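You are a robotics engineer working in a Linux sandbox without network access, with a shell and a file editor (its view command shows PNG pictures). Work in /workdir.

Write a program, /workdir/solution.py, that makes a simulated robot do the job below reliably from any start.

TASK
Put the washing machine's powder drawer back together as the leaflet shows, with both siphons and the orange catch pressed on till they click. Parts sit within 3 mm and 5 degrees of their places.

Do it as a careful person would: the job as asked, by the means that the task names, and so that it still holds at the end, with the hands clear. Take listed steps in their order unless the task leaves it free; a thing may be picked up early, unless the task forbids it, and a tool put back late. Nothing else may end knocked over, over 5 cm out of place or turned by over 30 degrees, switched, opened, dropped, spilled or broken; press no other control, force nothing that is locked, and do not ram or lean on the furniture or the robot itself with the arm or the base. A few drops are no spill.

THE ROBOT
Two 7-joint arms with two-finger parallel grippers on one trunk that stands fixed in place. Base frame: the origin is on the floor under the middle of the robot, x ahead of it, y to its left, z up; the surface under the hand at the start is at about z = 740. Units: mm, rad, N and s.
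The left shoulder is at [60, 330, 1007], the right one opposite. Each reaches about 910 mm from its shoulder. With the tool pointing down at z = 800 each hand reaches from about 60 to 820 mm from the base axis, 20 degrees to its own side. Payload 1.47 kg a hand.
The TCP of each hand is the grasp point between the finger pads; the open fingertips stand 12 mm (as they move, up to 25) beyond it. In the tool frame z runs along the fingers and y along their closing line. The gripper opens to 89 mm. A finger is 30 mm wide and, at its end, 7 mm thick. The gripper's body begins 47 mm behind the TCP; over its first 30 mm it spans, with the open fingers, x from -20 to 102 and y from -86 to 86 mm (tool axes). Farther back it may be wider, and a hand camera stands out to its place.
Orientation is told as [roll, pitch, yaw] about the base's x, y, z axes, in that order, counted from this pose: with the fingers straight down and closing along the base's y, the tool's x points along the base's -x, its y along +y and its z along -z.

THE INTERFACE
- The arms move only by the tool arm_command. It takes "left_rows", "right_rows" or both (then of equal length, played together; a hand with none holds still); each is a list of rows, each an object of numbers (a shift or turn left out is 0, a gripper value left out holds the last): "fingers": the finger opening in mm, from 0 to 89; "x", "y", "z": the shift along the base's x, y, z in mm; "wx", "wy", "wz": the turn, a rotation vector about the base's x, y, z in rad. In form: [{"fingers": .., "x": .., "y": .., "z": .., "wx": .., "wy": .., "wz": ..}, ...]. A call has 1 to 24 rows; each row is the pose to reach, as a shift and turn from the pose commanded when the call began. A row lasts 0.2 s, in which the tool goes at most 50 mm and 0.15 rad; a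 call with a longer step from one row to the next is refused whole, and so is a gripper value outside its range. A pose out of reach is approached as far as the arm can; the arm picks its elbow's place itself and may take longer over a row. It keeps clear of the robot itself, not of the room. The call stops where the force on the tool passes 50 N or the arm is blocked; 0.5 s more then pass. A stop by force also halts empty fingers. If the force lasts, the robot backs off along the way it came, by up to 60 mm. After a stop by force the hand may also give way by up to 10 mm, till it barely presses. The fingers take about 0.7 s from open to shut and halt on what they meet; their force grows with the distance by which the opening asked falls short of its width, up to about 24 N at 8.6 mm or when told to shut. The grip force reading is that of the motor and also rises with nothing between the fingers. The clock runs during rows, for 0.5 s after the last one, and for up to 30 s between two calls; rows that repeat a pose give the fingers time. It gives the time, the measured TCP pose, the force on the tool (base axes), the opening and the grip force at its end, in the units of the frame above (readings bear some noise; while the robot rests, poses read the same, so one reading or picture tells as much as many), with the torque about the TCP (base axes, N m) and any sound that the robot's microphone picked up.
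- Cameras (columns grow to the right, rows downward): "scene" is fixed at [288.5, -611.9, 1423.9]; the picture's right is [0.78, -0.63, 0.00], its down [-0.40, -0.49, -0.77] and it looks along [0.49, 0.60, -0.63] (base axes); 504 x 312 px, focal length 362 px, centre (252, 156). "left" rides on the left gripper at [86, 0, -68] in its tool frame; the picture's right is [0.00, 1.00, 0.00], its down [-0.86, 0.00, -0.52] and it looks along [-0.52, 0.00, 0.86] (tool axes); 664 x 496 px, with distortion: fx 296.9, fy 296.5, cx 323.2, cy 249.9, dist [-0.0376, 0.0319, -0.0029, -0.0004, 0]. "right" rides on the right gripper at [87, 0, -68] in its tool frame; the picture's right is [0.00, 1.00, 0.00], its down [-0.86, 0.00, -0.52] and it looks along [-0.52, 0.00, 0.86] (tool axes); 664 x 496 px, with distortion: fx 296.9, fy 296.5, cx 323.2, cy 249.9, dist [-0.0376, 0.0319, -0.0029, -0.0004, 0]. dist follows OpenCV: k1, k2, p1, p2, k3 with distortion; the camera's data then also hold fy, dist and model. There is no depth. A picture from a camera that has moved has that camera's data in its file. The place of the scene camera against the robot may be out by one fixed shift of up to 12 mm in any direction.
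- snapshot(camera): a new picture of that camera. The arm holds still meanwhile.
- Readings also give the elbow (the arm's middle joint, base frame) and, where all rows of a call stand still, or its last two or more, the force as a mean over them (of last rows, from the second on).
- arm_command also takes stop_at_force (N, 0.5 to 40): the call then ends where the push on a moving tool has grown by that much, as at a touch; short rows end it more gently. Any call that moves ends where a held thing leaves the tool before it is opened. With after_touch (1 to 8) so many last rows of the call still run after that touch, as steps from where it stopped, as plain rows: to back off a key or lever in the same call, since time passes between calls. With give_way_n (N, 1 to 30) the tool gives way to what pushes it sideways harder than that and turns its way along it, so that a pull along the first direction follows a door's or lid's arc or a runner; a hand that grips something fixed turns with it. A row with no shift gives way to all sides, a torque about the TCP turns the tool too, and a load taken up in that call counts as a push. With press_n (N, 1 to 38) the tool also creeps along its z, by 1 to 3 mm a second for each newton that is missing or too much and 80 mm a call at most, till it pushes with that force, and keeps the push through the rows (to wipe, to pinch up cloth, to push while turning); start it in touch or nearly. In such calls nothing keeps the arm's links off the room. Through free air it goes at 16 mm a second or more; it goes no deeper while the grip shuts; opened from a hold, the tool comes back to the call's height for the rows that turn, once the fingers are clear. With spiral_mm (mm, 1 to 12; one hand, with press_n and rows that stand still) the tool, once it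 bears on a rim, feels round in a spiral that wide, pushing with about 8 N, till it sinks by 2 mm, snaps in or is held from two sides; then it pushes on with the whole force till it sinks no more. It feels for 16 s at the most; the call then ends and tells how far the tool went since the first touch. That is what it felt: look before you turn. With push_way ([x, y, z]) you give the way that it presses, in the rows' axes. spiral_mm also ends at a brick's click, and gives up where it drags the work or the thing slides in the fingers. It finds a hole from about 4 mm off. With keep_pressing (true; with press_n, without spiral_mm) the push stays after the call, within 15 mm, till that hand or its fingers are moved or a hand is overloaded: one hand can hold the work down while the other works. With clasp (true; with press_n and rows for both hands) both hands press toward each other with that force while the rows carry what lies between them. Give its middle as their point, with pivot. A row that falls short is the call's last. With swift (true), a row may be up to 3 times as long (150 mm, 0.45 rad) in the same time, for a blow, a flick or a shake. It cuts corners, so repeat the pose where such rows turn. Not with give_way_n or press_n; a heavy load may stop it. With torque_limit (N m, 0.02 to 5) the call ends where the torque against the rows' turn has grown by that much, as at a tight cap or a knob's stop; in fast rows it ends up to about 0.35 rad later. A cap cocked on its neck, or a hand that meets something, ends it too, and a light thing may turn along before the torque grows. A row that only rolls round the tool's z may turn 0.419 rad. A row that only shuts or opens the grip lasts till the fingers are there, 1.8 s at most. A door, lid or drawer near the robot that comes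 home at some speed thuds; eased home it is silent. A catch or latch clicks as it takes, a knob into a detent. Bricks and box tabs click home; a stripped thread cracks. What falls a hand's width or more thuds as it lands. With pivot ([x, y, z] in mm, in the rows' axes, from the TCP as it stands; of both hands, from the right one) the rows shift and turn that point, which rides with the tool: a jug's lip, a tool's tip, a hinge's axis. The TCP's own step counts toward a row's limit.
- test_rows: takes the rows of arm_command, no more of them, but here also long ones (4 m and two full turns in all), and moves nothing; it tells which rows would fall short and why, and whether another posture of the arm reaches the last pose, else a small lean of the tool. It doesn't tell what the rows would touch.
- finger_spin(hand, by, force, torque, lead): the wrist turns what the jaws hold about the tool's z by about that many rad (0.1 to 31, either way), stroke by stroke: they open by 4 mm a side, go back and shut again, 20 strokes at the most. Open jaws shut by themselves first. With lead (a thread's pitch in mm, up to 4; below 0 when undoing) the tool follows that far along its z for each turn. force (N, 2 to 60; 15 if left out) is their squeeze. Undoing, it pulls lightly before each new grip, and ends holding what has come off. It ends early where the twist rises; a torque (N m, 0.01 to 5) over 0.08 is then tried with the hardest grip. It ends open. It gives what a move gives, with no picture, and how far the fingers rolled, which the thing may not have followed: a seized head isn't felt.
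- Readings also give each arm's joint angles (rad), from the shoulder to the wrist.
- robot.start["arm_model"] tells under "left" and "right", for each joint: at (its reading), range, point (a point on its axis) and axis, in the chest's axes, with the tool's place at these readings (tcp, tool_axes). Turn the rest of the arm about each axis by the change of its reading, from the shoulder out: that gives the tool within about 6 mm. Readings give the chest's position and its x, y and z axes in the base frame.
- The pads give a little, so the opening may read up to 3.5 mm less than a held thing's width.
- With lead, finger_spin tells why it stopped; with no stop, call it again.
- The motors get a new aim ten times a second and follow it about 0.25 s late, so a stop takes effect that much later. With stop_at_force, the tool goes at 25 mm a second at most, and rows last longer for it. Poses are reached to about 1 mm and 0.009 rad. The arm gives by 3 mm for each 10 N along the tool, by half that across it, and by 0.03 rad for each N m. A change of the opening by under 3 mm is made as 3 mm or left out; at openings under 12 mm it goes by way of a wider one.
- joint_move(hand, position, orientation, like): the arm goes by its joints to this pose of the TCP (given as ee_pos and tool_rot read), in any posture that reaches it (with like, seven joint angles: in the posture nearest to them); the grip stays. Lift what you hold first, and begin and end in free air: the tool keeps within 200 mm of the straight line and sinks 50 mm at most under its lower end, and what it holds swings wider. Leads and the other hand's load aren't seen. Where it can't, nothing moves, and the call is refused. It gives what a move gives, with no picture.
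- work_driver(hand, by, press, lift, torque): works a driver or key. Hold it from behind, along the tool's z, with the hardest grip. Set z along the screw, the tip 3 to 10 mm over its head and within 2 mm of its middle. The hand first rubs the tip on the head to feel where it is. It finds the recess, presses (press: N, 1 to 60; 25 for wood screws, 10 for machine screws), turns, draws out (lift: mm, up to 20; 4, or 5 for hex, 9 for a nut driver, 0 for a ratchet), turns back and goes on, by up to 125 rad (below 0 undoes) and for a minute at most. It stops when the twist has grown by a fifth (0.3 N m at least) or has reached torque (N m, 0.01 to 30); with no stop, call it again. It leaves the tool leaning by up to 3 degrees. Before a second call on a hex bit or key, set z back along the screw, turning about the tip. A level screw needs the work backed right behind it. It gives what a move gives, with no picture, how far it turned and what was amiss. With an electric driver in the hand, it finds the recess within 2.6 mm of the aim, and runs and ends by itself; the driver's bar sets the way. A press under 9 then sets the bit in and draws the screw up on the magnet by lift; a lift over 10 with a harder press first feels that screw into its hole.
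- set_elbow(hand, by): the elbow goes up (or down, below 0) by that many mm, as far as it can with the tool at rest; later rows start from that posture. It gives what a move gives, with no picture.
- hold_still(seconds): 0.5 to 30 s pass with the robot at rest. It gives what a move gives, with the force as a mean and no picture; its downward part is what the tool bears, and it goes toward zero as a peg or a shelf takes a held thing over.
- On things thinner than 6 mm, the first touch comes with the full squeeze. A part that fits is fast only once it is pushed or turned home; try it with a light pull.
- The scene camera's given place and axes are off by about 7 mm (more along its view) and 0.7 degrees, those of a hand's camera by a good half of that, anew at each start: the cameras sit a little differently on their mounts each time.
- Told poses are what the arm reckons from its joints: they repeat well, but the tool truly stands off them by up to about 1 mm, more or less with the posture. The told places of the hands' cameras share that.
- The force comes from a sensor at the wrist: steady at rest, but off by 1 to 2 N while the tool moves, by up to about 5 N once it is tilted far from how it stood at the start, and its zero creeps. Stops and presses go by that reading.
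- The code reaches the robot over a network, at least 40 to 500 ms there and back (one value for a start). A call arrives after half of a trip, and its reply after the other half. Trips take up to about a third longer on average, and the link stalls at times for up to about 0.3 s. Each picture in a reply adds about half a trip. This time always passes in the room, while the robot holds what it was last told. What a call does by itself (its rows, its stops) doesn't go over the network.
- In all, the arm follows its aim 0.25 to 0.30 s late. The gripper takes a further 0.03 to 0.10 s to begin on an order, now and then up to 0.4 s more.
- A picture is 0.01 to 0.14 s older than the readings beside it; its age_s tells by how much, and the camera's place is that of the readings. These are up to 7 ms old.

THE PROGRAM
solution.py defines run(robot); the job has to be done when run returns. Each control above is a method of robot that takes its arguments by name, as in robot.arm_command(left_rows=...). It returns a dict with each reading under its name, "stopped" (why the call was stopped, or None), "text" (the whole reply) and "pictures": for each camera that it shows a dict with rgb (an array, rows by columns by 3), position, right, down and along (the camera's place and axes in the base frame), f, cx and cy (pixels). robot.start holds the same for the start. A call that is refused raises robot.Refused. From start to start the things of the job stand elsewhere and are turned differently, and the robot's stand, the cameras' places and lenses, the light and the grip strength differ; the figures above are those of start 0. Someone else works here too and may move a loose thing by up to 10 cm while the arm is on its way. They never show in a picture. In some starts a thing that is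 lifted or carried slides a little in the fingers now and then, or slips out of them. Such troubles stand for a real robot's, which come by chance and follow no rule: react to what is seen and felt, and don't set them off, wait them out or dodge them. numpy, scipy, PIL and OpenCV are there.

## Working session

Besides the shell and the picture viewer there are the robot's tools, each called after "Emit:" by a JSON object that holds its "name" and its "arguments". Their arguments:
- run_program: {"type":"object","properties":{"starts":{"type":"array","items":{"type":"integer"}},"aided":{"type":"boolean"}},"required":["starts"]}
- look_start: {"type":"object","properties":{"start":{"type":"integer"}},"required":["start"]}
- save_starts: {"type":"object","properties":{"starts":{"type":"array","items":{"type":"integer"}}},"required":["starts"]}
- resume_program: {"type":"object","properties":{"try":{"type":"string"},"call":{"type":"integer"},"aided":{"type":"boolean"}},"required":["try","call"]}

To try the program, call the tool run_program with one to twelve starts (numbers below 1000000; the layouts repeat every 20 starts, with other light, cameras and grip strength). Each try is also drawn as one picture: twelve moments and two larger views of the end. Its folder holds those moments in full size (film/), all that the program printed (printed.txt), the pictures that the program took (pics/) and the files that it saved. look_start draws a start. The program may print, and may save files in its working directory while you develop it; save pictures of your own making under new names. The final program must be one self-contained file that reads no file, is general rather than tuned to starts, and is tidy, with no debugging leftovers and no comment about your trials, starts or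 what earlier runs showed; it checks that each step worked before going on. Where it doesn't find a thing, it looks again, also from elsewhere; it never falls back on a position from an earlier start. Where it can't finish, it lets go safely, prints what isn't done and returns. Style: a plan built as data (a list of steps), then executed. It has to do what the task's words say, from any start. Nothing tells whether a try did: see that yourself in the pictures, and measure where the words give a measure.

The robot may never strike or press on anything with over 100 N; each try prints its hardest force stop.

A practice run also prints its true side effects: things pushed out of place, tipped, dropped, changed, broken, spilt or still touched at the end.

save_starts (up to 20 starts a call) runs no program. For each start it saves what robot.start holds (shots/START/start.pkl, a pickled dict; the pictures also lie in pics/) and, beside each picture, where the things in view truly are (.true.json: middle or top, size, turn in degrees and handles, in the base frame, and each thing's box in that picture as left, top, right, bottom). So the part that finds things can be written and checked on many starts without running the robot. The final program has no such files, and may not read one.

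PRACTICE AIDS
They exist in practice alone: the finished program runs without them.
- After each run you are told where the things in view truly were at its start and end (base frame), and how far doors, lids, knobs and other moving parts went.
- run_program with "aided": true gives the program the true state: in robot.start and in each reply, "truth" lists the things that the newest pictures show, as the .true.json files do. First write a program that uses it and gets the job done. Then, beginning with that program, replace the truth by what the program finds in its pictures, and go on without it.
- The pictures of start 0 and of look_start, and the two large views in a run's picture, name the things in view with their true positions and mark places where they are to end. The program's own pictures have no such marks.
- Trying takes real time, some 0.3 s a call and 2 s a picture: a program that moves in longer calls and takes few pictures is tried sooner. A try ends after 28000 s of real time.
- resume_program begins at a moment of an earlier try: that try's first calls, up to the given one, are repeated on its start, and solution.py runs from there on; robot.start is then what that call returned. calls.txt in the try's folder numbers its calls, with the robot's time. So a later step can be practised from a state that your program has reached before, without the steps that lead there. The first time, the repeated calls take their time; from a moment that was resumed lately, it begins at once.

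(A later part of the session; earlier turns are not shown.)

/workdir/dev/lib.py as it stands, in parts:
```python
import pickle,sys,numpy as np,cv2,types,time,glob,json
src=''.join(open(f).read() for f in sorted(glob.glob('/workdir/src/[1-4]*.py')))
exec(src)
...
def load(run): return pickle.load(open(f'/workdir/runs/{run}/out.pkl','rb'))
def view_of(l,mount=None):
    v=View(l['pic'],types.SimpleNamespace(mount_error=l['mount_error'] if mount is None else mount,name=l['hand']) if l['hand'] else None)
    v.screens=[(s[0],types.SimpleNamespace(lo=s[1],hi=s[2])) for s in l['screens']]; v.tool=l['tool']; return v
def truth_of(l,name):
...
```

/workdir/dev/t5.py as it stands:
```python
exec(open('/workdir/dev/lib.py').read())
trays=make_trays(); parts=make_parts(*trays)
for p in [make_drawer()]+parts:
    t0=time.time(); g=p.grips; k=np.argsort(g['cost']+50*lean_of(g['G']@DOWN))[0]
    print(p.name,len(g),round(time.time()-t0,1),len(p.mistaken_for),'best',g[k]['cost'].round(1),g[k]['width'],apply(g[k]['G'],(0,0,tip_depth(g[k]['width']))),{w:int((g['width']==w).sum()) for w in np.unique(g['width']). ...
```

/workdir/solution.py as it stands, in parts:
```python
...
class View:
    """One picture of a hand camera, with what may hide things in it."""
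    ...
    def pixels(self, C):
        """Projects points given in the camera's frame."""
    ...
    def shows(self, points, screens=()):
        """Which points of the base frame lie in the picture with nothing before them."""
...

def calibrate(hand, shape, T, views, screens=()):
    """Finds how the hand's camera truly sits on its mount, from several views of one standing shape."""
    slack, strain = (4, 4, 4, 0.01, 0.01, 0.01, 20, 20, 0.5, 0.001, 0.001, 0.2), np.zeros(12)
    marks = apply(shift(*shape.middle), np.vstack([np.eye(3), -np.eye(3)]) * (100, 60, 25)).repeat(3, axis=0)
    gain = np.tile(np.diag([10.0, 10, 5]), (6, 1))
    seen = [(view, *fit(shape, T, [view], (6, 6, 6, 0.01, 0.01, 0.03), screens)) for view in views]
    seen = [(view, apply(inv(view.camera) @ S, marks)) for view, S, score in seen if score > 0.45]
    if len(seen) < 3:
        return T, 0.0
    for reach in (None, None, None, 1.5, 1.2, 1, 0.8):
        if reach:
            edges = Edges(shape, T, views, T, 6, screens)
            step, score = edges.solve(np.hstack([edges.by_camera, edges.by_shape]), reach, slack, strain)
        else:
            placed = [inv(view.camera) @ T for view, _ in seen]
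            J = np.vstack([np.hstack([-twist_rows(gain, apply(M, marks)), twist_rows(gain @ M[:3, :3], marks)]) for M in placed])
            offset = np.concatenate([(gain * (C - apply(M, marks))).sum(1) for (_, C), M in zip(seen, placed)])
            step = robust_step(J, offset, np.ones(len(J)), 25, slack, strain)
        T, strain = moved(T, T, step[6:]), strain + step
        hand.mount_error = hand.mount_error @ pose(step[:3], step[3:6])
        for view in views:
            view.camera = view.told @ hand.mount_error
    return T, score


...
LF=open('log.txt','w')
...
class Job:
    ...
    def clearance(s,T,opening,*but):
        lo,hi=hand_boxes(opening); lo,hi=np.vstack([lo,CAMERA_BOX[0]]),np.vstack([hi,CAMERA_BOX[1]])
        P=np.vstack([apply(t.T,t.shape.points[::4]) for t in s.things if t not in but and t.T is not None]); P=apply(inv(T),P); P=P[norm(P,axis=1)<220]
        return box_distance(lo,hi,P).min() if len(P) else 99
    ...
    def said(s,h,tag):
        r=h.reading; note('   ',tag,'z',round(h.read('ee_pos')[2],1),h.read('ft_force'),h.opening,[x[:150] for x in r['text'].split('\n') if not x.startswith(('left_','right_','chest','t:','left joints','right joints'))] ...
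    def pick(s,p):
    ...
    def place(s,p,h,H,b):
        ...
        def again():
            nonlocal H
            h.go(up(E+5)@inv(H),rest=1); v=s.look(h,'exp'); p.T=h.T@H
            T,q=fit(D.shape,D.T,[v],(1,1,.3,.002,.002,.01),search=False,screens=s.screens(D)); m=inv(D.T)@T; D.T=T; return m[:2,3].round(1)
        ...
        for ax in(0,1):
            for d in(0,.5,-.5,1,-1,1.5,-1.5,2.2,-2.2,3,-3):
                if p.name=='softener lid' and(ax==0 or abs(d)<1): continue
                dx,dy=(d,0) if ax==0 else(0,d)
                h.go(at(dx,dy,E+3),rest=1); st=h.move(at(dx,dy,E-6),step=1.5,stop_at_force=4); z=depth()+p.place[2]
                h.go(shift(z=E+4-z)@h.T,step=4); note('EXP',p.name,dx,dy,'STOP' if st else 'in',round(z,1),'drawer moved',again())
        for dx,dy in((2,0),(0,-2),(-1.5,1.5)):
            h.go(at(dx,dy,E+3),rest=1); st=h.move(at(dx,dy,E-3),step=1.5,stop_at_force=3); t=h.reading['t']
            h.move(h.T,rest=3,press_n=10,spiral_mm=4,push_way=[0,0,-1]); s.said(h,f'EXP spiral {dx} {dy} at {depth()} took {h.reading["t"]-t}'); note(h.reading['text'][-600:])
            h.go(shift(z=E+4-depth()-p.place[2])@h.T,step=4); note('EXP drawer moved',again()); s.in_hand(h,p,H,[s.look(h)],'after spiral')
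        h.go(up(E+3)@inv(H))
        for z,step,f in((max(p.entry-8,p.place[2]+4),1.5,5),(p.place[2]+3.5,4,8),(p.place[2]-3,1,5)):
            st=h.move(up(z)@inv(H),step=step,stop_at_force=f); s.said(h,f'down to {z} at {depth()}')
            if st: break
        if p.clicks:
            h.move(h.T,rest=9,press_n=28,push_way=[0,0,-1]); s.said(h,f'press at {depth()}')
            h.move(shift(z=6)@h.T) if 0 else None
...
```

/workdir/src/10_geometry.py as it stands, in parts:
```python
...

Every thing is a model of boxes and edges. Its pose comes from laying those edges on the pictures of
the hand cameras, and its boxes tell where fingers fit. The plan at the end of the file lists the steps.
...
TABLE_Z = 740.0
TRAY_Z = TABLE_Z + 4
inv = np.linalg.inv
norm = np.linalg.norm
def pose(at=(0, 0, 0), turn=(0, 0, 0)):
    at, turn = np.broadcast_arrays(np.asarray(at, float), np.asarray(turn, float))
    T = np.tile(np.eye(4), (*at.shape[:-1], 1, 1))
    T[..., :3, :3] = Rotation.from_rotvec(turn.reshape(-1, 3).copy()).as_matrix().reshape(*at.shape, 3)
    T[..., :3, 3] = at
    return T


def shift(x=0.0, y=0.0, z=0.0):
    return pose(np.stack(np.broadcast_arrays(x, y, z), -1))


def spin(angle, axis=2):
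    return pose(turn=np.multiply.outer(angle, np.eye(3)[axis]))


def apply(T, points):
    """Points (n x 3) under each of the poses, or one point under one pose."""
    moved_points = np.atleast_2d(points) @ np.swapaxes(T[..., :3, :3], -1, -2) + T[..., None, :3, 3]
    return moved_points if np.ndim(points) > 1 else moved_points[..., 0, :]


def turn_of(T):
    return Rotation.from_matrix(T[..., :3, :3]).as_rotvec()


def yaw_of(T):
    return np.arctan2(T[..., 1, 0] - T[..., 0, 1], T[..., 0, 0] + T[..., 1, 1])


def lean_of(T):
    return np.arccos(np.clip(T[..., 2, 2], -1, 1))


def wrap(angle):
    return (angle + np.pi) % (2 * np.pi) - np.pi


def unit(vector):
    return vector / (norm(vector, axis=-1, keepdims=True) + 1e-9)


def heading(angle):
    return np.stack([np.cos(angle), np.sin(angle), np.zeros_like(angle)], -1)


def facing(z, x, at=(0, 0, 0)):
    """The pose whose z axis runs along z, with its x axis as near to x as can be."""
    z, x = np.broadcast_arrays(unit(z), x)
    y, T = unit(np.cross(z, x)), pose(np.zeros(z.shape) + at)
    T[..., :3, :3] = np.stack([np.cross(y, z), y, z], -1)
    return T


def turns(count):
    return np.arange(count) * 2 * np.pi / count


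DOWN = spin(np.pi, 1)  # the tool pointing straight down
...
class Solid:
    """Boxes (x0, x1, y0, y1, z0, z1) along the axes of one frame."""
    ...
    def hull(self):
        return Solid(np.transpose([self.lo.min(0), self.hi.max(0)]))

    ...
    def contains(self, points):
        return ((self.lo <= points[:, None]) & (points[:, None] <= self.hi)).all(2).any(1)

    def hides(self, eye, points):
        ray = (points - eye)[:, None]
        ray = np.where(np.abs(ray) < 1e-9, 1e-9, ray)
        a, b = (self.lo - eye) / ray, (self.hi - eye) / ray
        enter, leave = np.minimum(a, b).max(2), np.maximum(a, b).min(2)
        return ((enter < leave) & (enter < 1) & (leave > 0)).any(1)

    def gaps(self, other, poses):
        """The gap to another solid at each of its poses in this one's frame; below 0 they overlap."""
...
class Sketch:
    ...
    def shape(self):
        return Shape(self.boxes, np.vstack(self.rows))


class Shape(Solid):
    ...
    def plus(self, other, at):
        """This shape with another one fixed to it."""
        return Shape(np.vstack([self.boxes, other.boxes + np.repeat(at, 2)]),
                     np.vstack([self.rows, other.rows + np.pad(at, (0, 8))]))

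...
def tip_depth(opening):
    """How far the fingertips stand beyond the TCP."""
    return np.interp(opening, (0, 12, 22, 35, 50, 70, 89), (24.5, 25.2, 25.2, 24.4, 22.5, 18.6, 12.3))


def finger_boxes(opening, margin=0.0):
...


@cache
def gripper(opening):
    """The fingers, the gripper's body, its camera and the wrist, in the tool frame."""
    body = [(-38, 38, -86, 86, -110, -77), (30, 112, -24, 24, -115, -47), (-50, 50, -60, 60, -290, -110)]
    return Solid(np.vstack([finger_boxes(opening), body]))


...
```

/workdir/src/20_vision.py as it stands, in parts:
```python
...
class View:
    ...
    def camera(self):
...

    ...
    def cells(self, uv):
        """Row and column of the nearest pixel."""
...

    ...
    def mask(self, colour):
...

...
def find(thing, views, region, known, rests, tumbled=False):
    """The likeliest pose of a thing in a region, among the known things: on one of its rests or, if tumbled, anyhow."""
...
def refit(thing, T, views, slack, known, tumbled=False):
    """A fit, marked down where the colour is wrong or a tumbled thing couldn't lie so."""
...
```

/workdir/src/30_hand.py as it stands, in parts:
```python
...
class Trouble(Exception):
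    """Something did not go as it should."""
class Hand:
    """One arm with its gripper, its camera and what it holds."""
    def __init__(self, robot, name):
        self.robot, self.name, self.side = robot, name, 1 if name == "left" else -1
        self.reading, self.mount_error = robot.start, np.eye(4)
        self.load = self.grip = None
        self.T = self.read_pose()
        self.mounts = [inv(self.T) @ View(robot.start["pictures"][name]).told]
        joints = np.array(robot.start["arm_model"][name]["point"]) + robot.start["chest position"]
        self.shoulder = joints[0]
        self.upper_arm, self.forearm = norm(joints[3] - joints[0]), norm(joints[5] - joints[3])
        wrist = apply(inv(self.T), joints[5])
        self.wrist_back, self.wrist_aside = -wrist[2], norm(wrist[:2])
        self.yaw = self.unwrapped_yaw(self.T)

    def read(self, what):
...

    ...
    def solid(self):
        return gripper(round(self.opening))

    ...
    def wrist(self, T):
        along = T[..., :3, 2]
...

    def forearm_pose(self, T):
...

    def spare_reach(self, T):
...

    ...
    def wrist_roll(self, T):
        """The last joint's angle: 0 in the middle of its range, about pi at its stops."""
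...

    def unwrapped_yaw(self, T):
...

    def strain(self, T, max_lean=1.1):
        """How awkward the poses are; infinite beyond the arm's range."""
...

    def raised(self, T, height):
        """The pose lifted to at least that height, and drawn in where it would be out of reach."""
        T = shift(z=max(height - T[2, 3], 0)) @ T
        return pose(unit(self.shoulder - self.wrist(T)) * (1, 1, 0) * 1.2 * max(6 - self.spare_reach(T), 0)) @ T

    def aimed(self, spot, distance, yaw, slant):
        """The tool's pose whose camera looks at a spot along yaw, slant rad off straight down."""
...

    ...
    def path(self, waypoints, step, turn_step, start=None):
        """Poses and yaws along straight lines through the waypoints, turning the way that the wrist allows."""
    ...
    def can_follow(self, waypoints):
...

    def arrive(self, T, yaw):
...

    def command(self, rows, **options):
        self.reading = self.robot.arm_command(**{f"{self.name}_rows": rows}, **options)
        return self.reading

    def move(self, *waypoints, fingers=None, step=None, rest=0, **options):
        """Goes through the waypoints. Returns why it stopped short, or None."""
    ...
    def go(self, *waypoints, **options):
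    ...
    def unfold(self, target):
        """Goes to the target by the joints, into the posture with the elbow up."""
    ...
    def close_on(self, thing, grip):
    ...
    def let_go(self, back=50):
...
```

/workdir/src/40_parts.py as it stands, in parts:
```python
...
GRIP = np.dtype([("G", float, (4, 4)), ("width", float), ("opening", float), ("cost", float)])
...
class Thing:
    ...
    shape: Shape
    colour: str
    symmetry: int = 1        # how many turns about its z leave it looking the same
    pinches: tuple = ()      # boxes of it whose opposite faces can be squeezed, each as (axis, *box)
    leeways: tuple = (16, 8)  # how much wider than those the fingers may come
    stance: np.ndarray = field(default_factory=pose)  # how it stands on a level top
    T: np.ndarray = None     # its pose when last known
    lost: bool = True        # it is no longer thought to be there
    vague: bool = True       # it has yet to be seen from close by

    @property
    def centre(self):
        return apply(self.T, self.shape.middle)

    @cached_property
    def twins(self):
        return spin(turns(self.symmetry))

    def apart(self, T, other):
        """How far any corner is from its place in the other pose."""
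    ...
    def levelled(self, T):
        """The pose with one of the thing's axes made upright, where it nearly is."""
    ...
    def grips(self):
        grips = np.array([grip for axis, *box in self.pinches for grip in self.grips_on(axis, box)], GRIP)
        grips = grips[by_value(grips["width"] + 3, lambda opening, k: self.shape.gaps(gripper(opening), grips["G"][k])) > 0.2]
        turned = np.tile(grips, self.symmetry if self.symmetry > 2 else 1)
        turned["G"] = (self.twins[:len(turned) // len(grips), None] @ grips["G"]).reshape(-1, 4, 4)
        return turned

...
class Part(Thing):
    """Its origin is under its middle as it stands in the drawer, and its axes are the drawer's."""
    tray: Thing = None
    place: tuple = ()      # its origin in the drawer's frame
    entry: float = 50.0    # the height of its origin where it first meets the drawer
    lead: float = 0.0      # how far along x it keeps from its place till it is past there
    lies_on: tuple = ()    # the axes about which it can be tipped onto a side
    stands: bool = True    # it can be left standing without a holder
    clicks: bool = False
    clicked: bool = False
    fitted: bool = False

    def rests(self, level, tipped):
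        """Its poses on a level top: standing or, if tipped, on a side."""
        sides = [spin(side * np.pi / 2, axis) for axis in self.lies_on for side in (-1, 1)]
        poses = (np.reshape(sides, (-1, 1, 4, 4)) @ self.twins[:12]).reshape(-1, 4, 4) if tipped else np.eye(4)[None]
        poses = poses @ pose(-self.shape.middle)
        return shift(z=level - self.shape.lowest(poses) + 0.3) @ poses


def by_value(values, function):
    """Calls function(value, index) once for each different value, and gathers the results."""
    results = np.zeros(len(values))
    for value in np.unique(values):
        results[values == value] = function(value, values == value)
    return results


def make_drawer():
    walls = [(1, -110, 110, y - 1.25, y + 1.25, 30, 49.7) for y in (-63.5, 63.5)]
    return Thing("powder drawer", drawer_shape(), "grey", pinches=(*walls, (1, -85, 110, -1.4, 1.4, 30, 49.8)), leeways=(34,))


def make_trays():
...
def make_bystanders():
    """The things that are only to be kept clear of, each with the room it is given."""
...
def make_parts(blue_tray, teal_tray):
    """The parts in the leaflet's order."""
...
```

```bash
cd /workdir && python3 - <<'E'
p='/workdir/src/10_geometry.py'; s=open(p).read()
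a=s.index("@cache\ndef gripper")
s=s[:a]+'''@cache
def gripper(opening, wider):
    """The fingers as they sweep between two openings, the gripper's body, its camera and the wrist."""
    a, b = finger_boxes(opening), finger_boxes(wider)
    body = [(-38, 38, -86, 86, -110, -77), (30, 112, -24, 24, -115, -47), (-50, 50, -60, 60, -290, -110)]
    return Solid(np.vstack([np.where([True, False] * 3, np.minimum(a, b), np.maximum(a, b)), body]))


FOREARM = Solid([(-52, 52, -52, 52, -52, 350)])

'''
open(p,'w').write(s)
p='/workdir/src/40_parts.py'; s=open(p).read()
s=s.replace('''        grips = grips[by_value(grips["width"] + 3, lambda opening, k: self.shape.gaps(gripper(opening), grips["G"][k])) > 0.2]
''','''        deeper = grips["G"] @ shift(z=1.2)
        grips = grips[for_grips(grips, lambda solid, k: self.shape.gaps(solid, deeper[k]), spare=3) > 0.1]
''')
a=s.index("def by_value"); b=s.index("def make_drawer")
s=s[:a]+'''def for_grips(grips, function, spare=0):
    """Gathers function(the gripper's solid, index) over each set of grips with the same finger openings."""
    results = np.zeros(len(grips))
    for width, opening in set(zip(grips["width"], grips["opening"])):
        index = np.flatnonzero((grips["width"] == width) & (grips["opening"] == opening))
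        results[index] = function(gripper(width + spare, opening), index)
    return results


def with_cost(grips, extra):
    """Those grips that are still possible after an extra cost, the best first."""
    grips = grips.copy()
    grips["cost"] += extra
    return grips[cheapest(grips["cost"])]


def cheapest(costs, count=None):
    """The indices of the lowest finite costs, in order."""
    order = np.argsort(costs, axis=None)[:count]
    return np.unravel_index(order[np.isfinite(costs.flat[order])], costs.shape)


'''+s[b:]
s=s.replace('''    vague: bool = True       # it has yet to be seen from close by
''','''    vague: bool = True       # it has yet to be made out from close by
    views: list = field(default_factory=list)  # the latest close views of it
''')
s=s.replace('''    clicked: bool = False
    fitted: bool = False
''','''    clicked: bool = False
    fitted: bool = False
    failures: list = field(default_factory=list)  # the grips by which it could not be taken
''')
open(p,'w').write(s)
p='/workdir/src/30_hand.py'; s=open(p).read()
s=s.replace('''        return gripper(round(self.opening))''','''        return gripper(round(self.opening), round(self.opening))''')
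s=s.replace('''        self.load = self.grip = None
''','''        self.load, self.grip, self.snaps = None, None, 0
''')
s=s.replace('''**options)
        return self.reading
''','''**options)
        self.snaps += any(word in str(self.reading.get("heard")) for word in ("snap", "click"))
        return self.reading
''')
open(p,'w').write(s)
E
cat > src/50_workplace.py <<'E'
# ---------------------------------------------------------------- looking about and getting about

LIKELY, SURE = 0.45, 0.58  # scores of sightings
CLEAR_Z = TABLE_Z + 77     # above everything loose, wherever it stands


class Workplace:
    """What the robot knows of the things on the table, and how it comes to know it."""

    def __init__(self, robot):
        self.robot, self.hands = robot, [Hand(robot, "left"), Hand(robot, "right")]
        self.drawer, self.trays, self.bystanders = make_drawer(), make_trays(), make_bystanders()
        self.parts = make_parts(*self.trays)
        self.overviews, self.random = [], np.random.default_rng(0)

    @property
    def things(self):
        return [self.drawer, *self.trays, *(part for part in self.parts if not part.fitted)]

    def other(self, hand):
        return self.hands[hand is self.hands[0]]

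    def holder(self, thing):
        return next((hand for hand in self.hands if hand.load is thing), None)

    def known(self, *but):
        return [(thing.T, thing.shape) for thing in self.things if not thing.lost and thing not in but]

    def obstacles(self, *but):
        return self.known(*but) + [(thing.T, room) for thing, room in self.bystanders.items() if not thing.lost]

    def arm(self, hand):
        return [(hand.T, hand.solid), (hand.forearm_pose(hand.T), FOREARM)]

    def room(self, hand, poses, fingers=None):
        """At each pose of the tool: the least gap round the arm and its load, and the height of their lowest point."""
        obstacles = self.obstacles(hand.load) + self.arm(self.other(hand))
        solid = hand.solid if fingers is None else gripper(round(hand.opening), fingers)
        moving = [(solid, poses), (FOREARM, hand.forearm_pose(poses))]
        if hand.load:
            moving.append((hand.load.shape, poses @ inv(hand.grip["G"])))
        return (np.min([clearance(solid, at, obstacles) for solid, at in moving], 0),
                np.min([solid.lowest(at) for solid, at in moving], 0))

    # ---- moving through free air

    def route(self, hand, *targets, fingers=None):
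        """Waypoints to the last target: up as far as is needed, across, and down. None where there is no way."""
        height = TABLE_Z
        while height < TABLE_Z + 420:
            start, *rest = (hand.raised(T, height) for T in (hand.T, *targets))
            gap, lowest = self.room(hand, np.concatenate([[start], hand.path(rest, 20, 0.15, start)[0]]), fingers)
            if gap.min() > 8 and lowest.min() > CLEAR_Z - 1:
                waypoints = [start, *rest, targets[-1]]
                lean = max(lean_of(T @ DOWN) for T in waypoints)
                return waypoints if lean < 0.35 or hand.can_follow(waypoints) else None
            height = max(height, min(T[2, 3] for T in (start, *rest))) + max(CLEAR_Z - lowest.min(), 0 if gap.min() > 8 else 12)
        return None

    def travel(self, hand, *targets, fingers=None):
        """Goes to the last target by way of the others. Returns whether there was a way."""
        waypoints = self.route(hand, *targets, fingers=fingers)
        if waypoints:
            if fingers is not None and hand.solid.lowest(hand.T) < CLEAR_Z - 1:
                hand.go(waypoints[0])
            hand.go(*waypoints, fingers=fingers, rest=1)
        return bool(waypoints)

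    def parking(self, hand):
        y = np.mean([tray.T[1, 3] for tray in self.trays]) + 360 * hand.side
        return shift(470, y, 1020) @ spin(np.pi) @ DOWN

    def is_parked(self, hand):
        return norm(hand.T - self.parking(hand)) < 40

    def park(self, hand):
        if self.is_parked(hand):
            return
        if not self.travel(hand, self.parking(hand)):
            hand.go(hand.raised(hand.T, 1000))
            hand.unfold(self.parking(hand))
        elif not hand.load and abs(hand.read("joint angles")[4]) > 1.3:
            hand.unfold(self.parking(hand))

    def call(self, spot):
        """The free hand best placed for a spot; the other one makes way."""
        hand = min((hand for hand in self.hands if not hand.load),
                   key=lambda hand: norm((spot - hand.shoulder)[:2]) + 90 * self.is_parked(hand))
        self.park(self.other(hand))
        return hand

    # ---- taking pictures

    def look(self, hand):
        view, other = hand.look(), self.other(hand)
        view.screens += [(other.T, Solid(finger_boxes(other.opening, margin=1))), *self.arm(other)]
        return view

    def look_at(self, hand, points, distance, count, *but):
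        """Views of the points from directions that differ and in which little hides them."""
        centre, views, other = points.mean(0), [], self.other(hand)
        farther, yaw, slant = np.array(list(product((0, 45, 110), turns(16), (0.2, 0.5, 0.8)))).T
        poses = hand.aimed(centre, distance + farther, yaw, slant)
        eyes = (poses @ hand.mount)[:, :3, 3]
        cost = 0.4 * hand.strain(poses) + 0.3 * farther + 25 * np.abs(slant - 0.55) + self.random.uniform(0, 3, len(poses))
        gap, lowest = self.room(hand, poses, 89)
        cost[(gap < 18) | (lowest < CLEAR_Z)] = np.inf
        screens = [(inv(T), solid) for T, solid in self.known(*but) + self.arm(other)]
        for k in np.flatnonzero(np.isfinite(cost)):
            cost[k] += 70 * np.any([solid.hides(apply(M, eyes[k]), apply(M, points)) for M, solid in screens], 0).mean()
        while len(views) < count:
            k = np.argmin(cost + 3 * np.abs(hand.unwrapped_yaw(poses) - hand.yaw))
            if np.isinf(cost[k]):
                break
            cost[k] = np.inf
            if self.travel(hand, poses[k], fingers=89):
                views.append(self.look(hand))
                angle = norm(unit(eyes - centre) - unit(eyes[k] - centre), axis=1)
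                cost += 70 * np.exp(-(angle / 0.6) ** 2)
        return views

    def look_closely(self, hand, thing, count):
        points = apply(thing.T, thing.shape.filling)
        points += thing.centre - points.mean(0)
        return self.look_at(hand, points, 160 + 0.45 * thing.shape.radius, count, thing)

    def on_wood(self, points):
        """Which points of the table's plane the overviews show as bare table, or hide behind the drawer."""
        bare = np.zeros(len(points), bool)
        for view in self.overviews:
            light, wood = view.image[..., 1], view.mask("wood")
            wood = wood & (light > 0.6 * np.median(light[wood]))
            bare |= view.shows(points) & (wood[view.cells(view.pixels(apply(inv(view.camera), points)))]
                                          | ~view.shows(points, [view.drawer]))
        return bare

    # ---- finding things

    def survey(self):
        """Finds the drawer, the trays and what stands about, from high above."""
        jitter = self.random.uniform(-60, 60, 3) * (1, 1, 0) if self.overviews else 0
        free, batches = [hand for hand in self.hands if not hand.load], []
        for hand in self.hands:
            hand.go(hand.raised(hand.T, 1110))
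        for hand in free:
            spots = np.array([(x, 210 * hand.side, TABLE_Z) for x in (430, 610)]) + jitter
            near, far = hand.aimed(spots, 460, np.full(2, np.pi), np.full(2, 0.25))
            hand.unfold(near)
            batches.append([self.look(hand)])
            hand.go(hand.raised(far, 0), fingers=89, rest=1)
            batches[-1].append(self.look(hand))
        self.overviews = sum(batches, [])
        for thing in self.bystanders:
            if thing.lost:
                scene = View(self.robot.snapshot(camera="scene")["pictures"]["scene"])
                self.find_standing(thing, [[scene]]) or self.find_standing(thing, batches)
        for thing in (self.drawer, *self.trays):
            if thing.lost and not self.find_standing(thing, batches):
                raise Trouble(f"the {thing.name} is not to be seen")
        for view in self.overviews:
            view.drawer = self.drawer.T, self.drawer.shape.hull

    def find_standing(self, thing, batches):
        region = (200, -780, TABLE_Z), (1120, 780, TABLE_Z + thing.shape.bounds[:, 2].max())
        rest = shift(z=[TABLE_Z]) @ thing.stance
        return self.accept(thing, max((find(thing, views, region, self.known(thing), rest) for views in batches), key=evidence))

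    def accept(self, thing, sighting, least=LIKELY):
        thing.lost = sighting.score < least or sighting.count < 50
        if not thing.lost:
            thing.T = thing.levelled(sighting.T)
        return not thing.lost

    def calibrate(self, hand):
        """Finds how the hand's camera sits on its mount, by looking at the drawer from all round."""
        self.park(self.other(hand))
        views = self.look_closely(hand, self.drawer, 5)
        if not self.accept(self.drawer, calibrate(hand, self.drawer.shape, self.drawer.T, views, self.known(self.drawer)), 0.55):
            hand.mount_error = np.eye(4)
            raise Trouble("the drawer is not where it was put")

    def take_stock(self, tray):
        """Finds the parts that stand on a tray."""
        views = self.look_at(self.call(tray.centre), apply(tray.T, tray.shape.bounds), 270, 3, tray)
        if not self.accept(tray, refit(tray, tray.T, views, (8, 8, 2, 0.003, 0.003, 0.05), self.known(tray))):
            raise Trouble(f"the {tray.name} has been moved")
        corners = apply(tray.T, tray.shape.bounds)
        for part in sorted((part for part in self.parts if part.tray is tray), key=lambda part: part.colour == "grey"):
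            region = corners.min(0), corners.max(0) + (0, 0, 60)
            part.vague = not self.accept(part, find(part, views, region, self.known(part), shift(z=[TRAY_Z])), SURE)
            if part.lost:
                part.T = tray.T

    def update(self, views, *but):
        """Corrects the poses of the things that the views show well, and notes which are gone."""
        for thing in self.things:
            if thing.lost or thing in but or self.holder(thing):
                continue
            known, points = self.known(thing), apply(thing.T, thing.shape.lifted[::7])
            near = [view for view in views if norm(view.camera[:3, 3] - thing.centre) < 290 + thing.shape.radius / 2]
            shown = [view for view in near if view.shows(points, known).mean() > 0.4]
            if shown:
                sighting = refit(thing, thing.T, shown, (2, 2, 0.7, 0.004, 0.004, 2 / thing.shape.radius), known)
                if sighting.score < 0.3 or sighting.score > SURE:
                    self.accept(thing, sighting)
        for thing in (self.drawer, *self.trays):
            if thing.lost:
                raise Trouble(f"the {thing.name} has been moved")

    def seek(self, part, views, centre, reach):
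        """The best sighting of a part, lying anyhow, within reach of a centre."""
        region = (*(centre[:2] - reach), TABLE_Z), (*(centre[:2] + reach), TABLE_Z + 110)
        rests = np.concatenate([part.rests(level, tipped) for level in (TABLE_Z, TRAY_Z) for tipped in (False, True)])
        return find(part, views, region, self.known(part), rests, tumbled=True)

    def examine(self, part):
        """Makes a part out from close by, where it is thought to be. Returns whether it is there."""
        part.views = views = self.look_closely(self.call(part.centre), part, 3 if part.vague else 2)
        self.update(views, part)
        sighting = refit(part, part.T, views, (2.5, 2.5, 1.5, 0.02, 0.02, 0.06), self.known(part), tumbled=True)
        if views and (part.vague or sighting.score < SURE):
            sighting = max(sighting, self.seek(part, views, part.centre, part.shape.radius + 20), key=evidence)
        part.vague = not self.accept(part, sighting)
        return not part.lost

    def locate(self, part, areas=12):
        """Examines a part; where it is not as last known, seeks it ever farther from there."""
        if not part.lost and self.examine(part):
            return True
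        last = np.array([*part.centre[:2], TABLE_Z + 20])
        others = np.array(list(product((400, 590, 780), np.arange(-600, 601, 200), [TABLE_Z + 20])))
        for centre in [last, last, *others[np.argsort(norm(others - last, axis=1))]][:areas]:
            views = self.look_at(self.call(centre), centre + 70 * heading(turns(8)), 270, 3)
            self.update(views, part)
            part.vague = True
            if views and self.accept(part, self.seek(part, views, centre, 130), 0.35) and self.examine(part):
                return True
        part.T = pose(last - part.shape.middle)
        return False


E
cat > src/60_choices.py <<'E'
# ---------------------------------------------------------------- choosing grips and where to take them

STANDOFF = 40  # how far back along the tool a hand starts to reach for a thing


@dataclass
class Way:
    """What to do with a part that is held by a grip: fit it, set it down or hand it over at a target."""
    cost: float
    grip: np.void
    action: str
    target: np.ndarray
    next_grip: np.void = None


class Planner(Workplace):
    """Chooses among the grips by reach, by room, and by how near they bring a part to its place."""

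    def goal(self, part):
        return self.drawer.T @ pose(part.place)

    def crowding(self, hand, tools, grips, obstacles):
        """The cost of coming to each of these poses among the obstacles; infinite where the hand doesn't fit."""
        gap = clearance(FOREARM, hand.forearm_pose(tools), obstacles) - 10
        for back, up in ((0, 0), (15, 0), (STANDOFF, 0), (STANDOFF, 35)):
            left = np.flatnonzero(gap > 0.3)
            poses = shift(z=up) @ tools[left] @ shift(z=-back)
            gap[left] = np.minimum(gap[left], for_grips(grips[left], lambda solid, k: clearance(solid, poses[k], obstacles)))
        return np.where(gap > 0.3, 30 / (1 + gap.clip(0)), np.inf)

    def sample(self, grips):
        """The best grips and a random share of the rest."""
        return np.concatenate([grips[:1200], self.random.permutation(grips[1200:])[:2500]])

    def picks(self, hand, thing, max_lean=0.9):
        """The grips by which a hand can take a thing from where it is."""
        grips = self.sample(with_cost(thing.grips, hand.strain(thing.T @ thing.grips["G"], max_lean)))
        for failure in thing.failures:
            grips["cost"] += 40 * (norm((grips["G"] - failure["G"]) * (25, 25, 25, 1), axis=(1, 2)) < 15)
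        return with_cost(grips, self.crowding(hand, thing.T @ grips["G"], grips, self.obstacles(thing)))

    def placings(self, hand, part, grips, action, targets, extra=0.0, max_lean=1.15):
        """The ways to bring a part to one of the targets, each with its extra cost; the best first."""
        upright = (targets[:, 2, :3] @ grips["G"][:, :3, 2].T).min(0, initial=1) < -np.cos(max_lean)
        grips = grips[upright][:100000 // max(len(targets), 100)]
        tools = targets @ grips["G"][:, None]
        cost = grips["cost"][:, None] + extra + hand.strain(tools, max_lean)
        i, j = cheapest(np.where(hand.solid.hull.lowest(tools) > TABLE_Z - 70, cost, np.inf), 2500)
        cost = cost[i, j] + self.crowding(hand, tools[i, j], grips[i], self.obstacles(part))
        return [Way(cost[k], grips[i[k]], action, targets[j[k]]) for k in cheapest(cost)[0]]

    def fittings(self, hand, part, grips):
        goals = self.goal(part) @ part.twins
        across = np.abs((goals @ grips["G"][:, None])[..., :3, 1] @ self.drawer.T[:3, 1])
        return self.placings(hand, part, grips, "insert", goals, max_lean=0.55)

    def spots(self, part):
        """A few free places on the table and the trays, with the cost of each."""
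        spots = np.array(list(product(np.arange(360, 800, 20), np.arange(-560, 561, 20), [TABLE_Z])))
        for tray in self.trays:
            spots[tray.shape.hull.contains(apply(inv(tray.T), spots + (0, 0, 5))), 2] = TRAY_Z
        round_about = spots[:, None] + 60 * heading(turns(6))
        spots = spots[(spots[:, 2] == TRAY_Z) | self.on_wood(round_about.reshape(-1, 3)).reshape(-1, 6).all(1)]
        edges = [apply(thing.T, thing.shape.points) for thing in (*self.things, *self.bystanders)
                 if not thing.lost and thing is not part]
        free = cKDTree(np.vstack(edges)[:, :2]).query(spots[:, :2])[0] - part.shape.radius
        cost = np.where(free > 10, (55 - free).clip(0) + 0.06 * norm(spots - part.centre, axis=1), np.inf)
        cost += 0.1 * (norm(spots - self.drawer.centre, axis=1) - 200).clip(0)
        chosen = []
        for k in cheapest(cost)[0]:
            if len(chosen) < 6 and all(norm(spots[k] - spots[other]) > 75 for other in chosen):
                chosen.append(k)
        return spots[chosen], cost[chosen]

    def restings(self, hand, part, grips, tipped):
        """The ways to leave a part standing or, if tipped, on a side, so that it can be taken anew."""
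        spots, costs = self.spots(part)
        targets = np.reshape([pose(spot * (1, 1, 0)) @ spin(turns(12))[:, None] @ part.rests(spot[2], tipped)
                              for spot in spots], (-1, 4, 4))
        extra = np.repeat(costs, len(targets) // max(len(spots), 1)) + (250 if tipped else 60)
        return self.placings(hand, part, grips, "set_down", targets, extra)

    def handovers(self, giver, part, grips):
        """The ways to pass a part to the other hand, by a grip with which that one can fit it."""
        taker, grips = self.other(giver), grips[:400]
        seconds = self.sample(with_cost(part.grips, 40 * lean_of(part.grips["G"] @ DOWN)))
        best = {way.grip["G"].tobytes(): way for way in reversed(self.fittings(taker, part, seconds))}
        seconds = np.array([way.grip for way in best.values()], GRIP)
        angle = np.arccos((grips["G"][:, :3, 2] @ seconds["G"][:, :3, 2].T).clip(-1, 1))
        cost = grips["cost"][:, None] + [way.cost for way in best.values()] + 25 * np.abs(angle - 1.6)
        i, j = cheapest(np.where((angle > 0.9) & (angle < 2.2), cost, np.inf), 6000)
        firsts, seconds, gap = grips[i], seconds[j], np.inf
        for back in (0, 20):
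            between = inv(firsts["G"]) @ seconds["G"] @ shift(z=-back)
            gap = np.minimum(gap, for_grips(firsts, lambda first, k: for_grips(
                seconds[k], lambda second, m: first.gaps(second, between[k][m]))))
        cost = np.where(gap > 4, cost[i, j] + 100 / gap.clip(1), np.inf)
        k, = cheapest(cost, 300)
        firsts, seconds, cost = firsts[k], seconds[k], cost[k]

        spots, costs = self.spots(part)
        spots, costs = np.vstack([spots, self.drawer.centre + (0, 0, 10)]), np.append(costs, 70)
        a, b = firsts["G"][:, :3, 2], seconds["G"][:, :3, 2]
        across = heading(-giver.side * np.pi / 2 + np.linspace(-0.8, 0.8, 5))
        meetings = pose(spots + (0, 0, 75 + part.shape.radius))[:, None] @ facing(np.array([0, 0, -1.0]), across)
        targets = meetings.reshape(-1, 4, 4) @ inv(facing(a + b, a - b, part.shape.middle))[:, None]
        giving, taking = targets @ firsts["G"][:, None], targets @ seconds["G"][:, None]
        cost = cost[:, None] + costs.repeat(5) + (giver.strain(giving, 1.15) + taker.strain(taking, 1.15)) / 2
        i, j = cheapest(cost, 300)
        obstacles = self.obstacles(part)
        cost = (cost[i, j] + self.crowding(giver, giving[i, j], firsts[i], obstacles)
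                + self.crowding(taker, taking[i, j], seconds[i], obstacles))
        return [Way(cost[k] + 40, firsts[i[k]], "hand_over", targets[i[k], j[k]], seconds[i[k]]) for k in cheapest(cost)[0]]

    def ways(self, hand, part, grips):
        """The ways to go on with a part, by the most direct means that these grips allow."""
        means = [self.fittings, *[partial(self.restings, tipped=False)] * part.stands, self.handovers,
                 partial(self.restings, tipped=True)]
        return next(filter(None, (means(hand, part, grips) for means in means)), []) if len(grips) else []

    def berth(self):
        """A pose for the drawer on bare table between the trays, its rail toward the teal one, that both hands reach."""
        blue, teal = (tray.centre for tray in self.trays)
        middle, side = (blue + teal) / 2, np.sign(teal[1] - blue[1])
        x, y = np.array(list(product(np.arange(400, 700, 10), middle[1] + np.arange(-60, 61, 10)))).T
        berths, outline = shift(x, y, TABLE_Z) @ spin(side * np.pi / 2), Solid([(-125, 146, -75, 75, 0, 70)])
        gap = np.min([solid.gaps(outline, inv(T) @ berths) for T, solid in self.obstacles(self.drawer)], 0)
        corners = apply(berths, outline.bounds * (1.1, 1.4, 0))
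        cost = 0.15 * np.hypot(x - middle[0] + 100, y - middle[1]) + (45 - gap).clip(0)
        cost += 200 * (1 - self.on_wood(corners.reshape(-1, 3)).reshape(len(x), -1).mean(1))
        for hand, end in product(self.hands, (-112, 136)):
            short = 45 - hand.spare_reach(berths @ shift(end, 0, 110) @ DOWN)
            cost += short.clip(0) * (0.7 if hand.side * side * end > 0 else 0.15)
        return berths[np.argmin(np.where(gap > 6, cost, np.inf))]

    def slides(self, berth):
        """The ways to slide the drawer toward its berth, as (hand, grip, the drawer's poses); the best first."""
        drawer, options, t = self.drawer, [], np.linspace(0, 1, 17)
        obstacles = self.obstacles(drawer)
        way, turn = (berth - drawer.T)[:3, 3] * (1, 1, 0), wrap(yaw_of(berth) - yaw_of(drawer.T))
        early, late = (2 * t).clip(0, 1), (2 * t - 1).clip(0, 1)
        picks = {hand: self.picks(hand, drawer, 0.3)[:600] for hand in self.hands}
        for share, (going, turning) in product((1, 0.5, 0), ((t, t), (early, late), (late, early))):
            poses = pose(drawer.T[:3, 3] + going[:, None] * way) @ spin(yaw_of(drawer.T) + share * turn * turning)
            gap = np.min([solid.gaps(drawer.shape.hull, inv(T) @ poses) for T, solid in obstacles], 0)
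            detour = 150 * (1 - share) + 30 * (np.minimum(gap[0], 10) - gap).clip(0).max()
            for hand, grips in picks.items():
                tools = poses @ grips["G"][:, None]
                cost = grips["cost"] + hand.strain(tools).max(1) + detour
                cost[np.abs(np.diff(hand.wrist_roll(tools))).max(1) > 2] = np.inf
                cost += self.crowding(hand, tools[:, -1], grips, obstacles)
                options += [(cost[k], hand, grips[k], poses) for k in cheapest(cost, 2)[0]]
        return [option[1:] for option in sorted(options, key=lambda option: option[0])]


E
cat > src/70_job.py <<'E'
# ---------------------------------------------------------------- doing the job


class Job(Planner):
    """The steps of the job. Each one checks its own work and raises Trouble where it has to be begun again."""

    berthed = None  # where the drawer was put

    def catch_up(self):
        """Finds whatever has been moved, and brings the drawer back within reach."""
        if any(thing.lost for thing in (self.drawer, *self.trays)):
            self.survey()
        if self.berthed is not None and self.drawer.apart(self.drawer.T, self.berthed) > 35:
            self.stage()

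    def take(self, hand, thing, grip, slack=1.0):
        """Reaches for a thing, looks that it is still there, and grips it. Returns whether there was a way."""
        def tool(back):
            return hand.raised(thing.T @ grip["G"] @ shift(z=-back), 0)

        if not self.travel(hand, tool(STANDOFF), fingers=grip["opening"]):
            return False
        view, known = self.look(hand), self.known(thing)
        slacks = slack * np.array((1, 1, 0.7, 0.003, 0.003, 0.01))
        sighting = fit(thing.shape, thing.T, [view], slacks, known)
        if sighting.count > 80 and sighting.score < 0.4:
            thing.lost = not self.holder(thing)
            raise Trouble(f"the {thing.name} has moved")
        views = [view for view in thing.views if view.hand is hand]
        thing.T = thing.levelled((fit(thing.shape, thing.T, [*views, view], slacks, known, search=False) if views else sighting).T)
        thing.views = []
        thing.failures.append(grip)
        if hand.move(tool(STANDOFF - 2), tool(0), step=4, rest=1, stop_at_force=6) and norm(hand.T - tool(0)) > 2.5:
            hand.move(tool(STANDOFF))
            thing.vague = True
            raise Trouble(f"the {hand.name} hand met something on its way to the {thing.name}")
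        hand.close_on(thing, grip)
        return True

    def stage(self):
        """Slides the drawer to where both hands reach all of it."""
        berth = self.berth()
        for _ in range(4):
            if self.drawer.apart(self.drawer.T, berth) < 15:
                self.berthed = berth
                return
            for hand, grip, poses in self.slides(berth):
                if not hand.load:
                    self.park(self.other(hand))
                    if self.take(hand, self.drawer, grip, slack=7):
                        try:
                            hand.go(*(hand.T @ inv(poses[0] @ grip["G"]) @ poses[1:] @ grip["G"]), step=14, rest=1)
                        finally:
                            hand.let_go()
                        self.drawer.failures.clear()
                        break
        raise Trouble("the drawer cannot be brought within reach")

    # ---- bringing a part to its place

    def install(self, part):
        for _ in range(8):
            if self.holder(part):
                self.deliver(self.holder(part), part)
            elif not self.locate(part):
                raise Trouble(f"the {part.name} is not to be seen")
            elif not self.in_place(part):
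                self.pick_up(part)
            elif part.clicks and not part.clicked:
                self.press(part)
            else:
                part.fitted = True
                self.drawer.shape = self.drawer.shape.plus(part.shape, part.place)
                return
        raise Trouble(f"the {part.name} does not go into its place")

    def in_place(self, part):
        """Whether it sits in its place or, where it has yet to click, just over it."""
        T, limit = part.T, 4.5 if part.clicks else 2.3
        off = apply(inv(self.goal(part)), part.centre) - part.shape.middle
        turn = norm(turn_of(inv(self.goal(part)) @ T @ part.twins)[:, :2 if part.symmetry > 2 else 3], axis=1).min()
        return norm(off[:2]) < 2.6 and abs(off[2]) < limit and turn < (0.2 if part.clicks else 0.08)

    def pick_up(self, part):
        for other in self.things:
            if other.lost and other.vague is not None:
                if not self.locate(other, areas=2):
                    other.vague = None
        options = [(way, hand) for hand in self.hands for way in self.ways(hand, part, self.picks(hand, part))[:60:10]]
        for way, hand in sorted(options, key=lambda option: option[0].cost):
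            self.park(self.other(hand))
            if self.take(hand, part, way.grip):
                part.clicked = False
                if hand.move(hand.raised(hand.T, hand.T[2, 3] + 25), step=4, stop_at_force=12):
                    hand.let_go()
                    part.vague = True
                    raise Trouble(f"the {part.name} is stuck")
                part.failures.pop()
                return
        part.vague = True
        raise Trouble(f"neither hand can take the {part.name}")

    def deliver(self, hand, part):
        """Takes a held part as near to its place as its grip allows."""
        for way in self.ways(hand, part, np.array([hand.grip]))[:40:4]:
            self.park(self.other(hand))
            if getattr(self, way.action)(hand, part, way):
                return
        self.put_aside(hand)

    def put_aside(self, hand):
        """Sets the load down on a free place, just as it is held."""
        part = hand.load
        self.park(self.other(hand))
        for spot in self.spots(part)[0]:
            lowest = min(part.shape.lowest(part.T), hand.solid.lowest(hand.T))
            target = pose(spot - (*part.centre[:2], lowest)) @ part.T
            if hand.spare_reach(target @ hand.grip["G"]) > 5 and self.set_down(hand, part, Way(0, hand.grip, "", target)):
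                return
        self.lower_and_let_go(hand, hand.T[2, 3] - TABLE_Z)

    def set_down(self, hand, part, way):
        if not self.travel(hand, shift(z=14) @ way.target @ hand.grip["G"]):
            return False
        self.lower_and_let_go(hand, 22)
        return True

    def lower_and_let_go(self, hand, depth):
        part = hand.load
        hand.move(shift(z=-depth) @ hand.T, step=2, stop_at_force=3)
        hand.let_go()
        part.vague = True

    def regauge(self, hand, views):
        """Measures how the held part sits in the fingers, where it may have slid or swung."""
        part, pads = hand.load, hand.T @ shift(z=tip_depth(hand.opening) - 6)
        straight, swung = (fit(part.shape, part.T, views, slack, self.known(part), pads)
                           for slack in ((2.5, 0.7, 2.5, 0.003, 0.003, 0.003), (4, 0.7, 4, 0.02, 0.12, 0.02)))
        sighting = swung if swung.score > straight.score + 0.03 else straight
        if sighting.score < LIKELY:
            sighting = max(sighting, fit(part.shape, part.T, views, (8, 1, 8, 0.03, 0.35, 0.03), self.known(part), pads),
                           key=evidence)
        if sighting.score > 0.35:
            hand.grip["G"] = inv(sighting.T) @ hand.T
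            hand.arrive(hand.T, hand.yaw)
        return sighting.score > 0.35

    def hand_over(self, giver, part, way):
        taker = self.other(giver)
        if not self.travel(giver, way.target @ giver.grip["G"]):
            return False
        part.views = self.look_closely(taker, part, 2)
        self.regauge(giver, part.views)
        if part.apart(part.T, way.target) > 8:
            return True
        if not self.take(taker, part, way.next_grip):
            return False
        part.failures.pop()
        giver.let_go()
        self.park(giver)
        return True

    def insert(self, hand, part, way):
        """Lowers a part into its place, by what both cameras see and by feel, and lets it go there."""
        twin = inv(self.goal(part)) @ way.target

        def tool(height, along=0.0, aside=0.0):
            return self.goal(part) @ shift(along, aside, height) @ twin @ hand.grip["G"]

        entry = part.entry - part.place[2]
        hover = max(part.entry, 50) + 12 - part.place[2]
        side = np.sign(apply(inv(self.drawer.T), part.centre)[1])
        beside = tool(hover, aside=side * 100 - part.place[1])
        if not self.travel(hand, *[beside] * int(hand.spare_reach(beside) > 10), tool(hover)):
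            return False
        for _ in range(3):
            self.gauge(hand)
            if not np.isfinite(self.crowding(hand, tool(0)[None], np.array([hand.grip]), self.obstacles(part))[0]):
                break
            hand.go(tool(entry + 4, part.lead), step=6, rest=1)
            self.follow_drawer(self.look(hand), 0.7)
            snaps = hand.snaps
            if self.lower(hand, part, tool):
                part.clicked = hand.snaps > snaps
                hand.let_go()
                part.T = self.goal(part)
                return True
            hand.go(hand.raised(hand.T, tool(hover)[2, 3]), tool(hover), step=6, rest=1)
        self.put_aside(hand)
        return True

    def follow_drawer(self, view, slack):
        drawer = self.drawer
        sighting = fit(drawer.shape, drawer.T, [view], slack * np.array((1, 1, 0.5, 0.002, 0.002, 0.007)), self.known(drawer))
        if sighting.score > 0.4:
            drawer.T = drawer.levelled(sighting.T)
        return sighting

    def gauge(self, hand):
        """Measures the drawer and the held part with the other hand's camera, from the side, and with this one's."""
        watcher, drawer = self.other(hand), self.drawer
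        stances = product((285, 340), (1.05, 0.8), (0.35, -0.2))
        poses = (watcher.aimed(hand.load.centre, far, -watcher.side * (np.pi / 2 - off), slant) for far, slant, off in stances)
        for T in poses:
            if norm(T - watcher.T) < 12 or (np.isfinite(watcher.strain(T)) and self.room(watcher, T[None], 89)[0] > 15
                                            and self.travel(watcher, T, fingers=89)):
                break
        side_view = self.look(watcher)
        sighting = self.follow_drawer(side_view, 4)
        if sighting.score < 0.4:
            drawer.lost = True
            raise Trouble("the drawer has been moved")
        own_view = self.look(hand)
        self.follow_drawer(own_view, 1.2)
        side_view.told = drawer.T @ inv(sighting.T) @ side_view.told
        self.regauge(hand, [side_view, own_view])

    def lower(self, hand, part, tool):
        """Goes down gently; where the part meets a rim, feels round for the way in. Returns whether it is down."""
        def height():
            return (inv(self.goal(part)) @ part.T)[2, 3]

        entry = part.entry - part.place[2]
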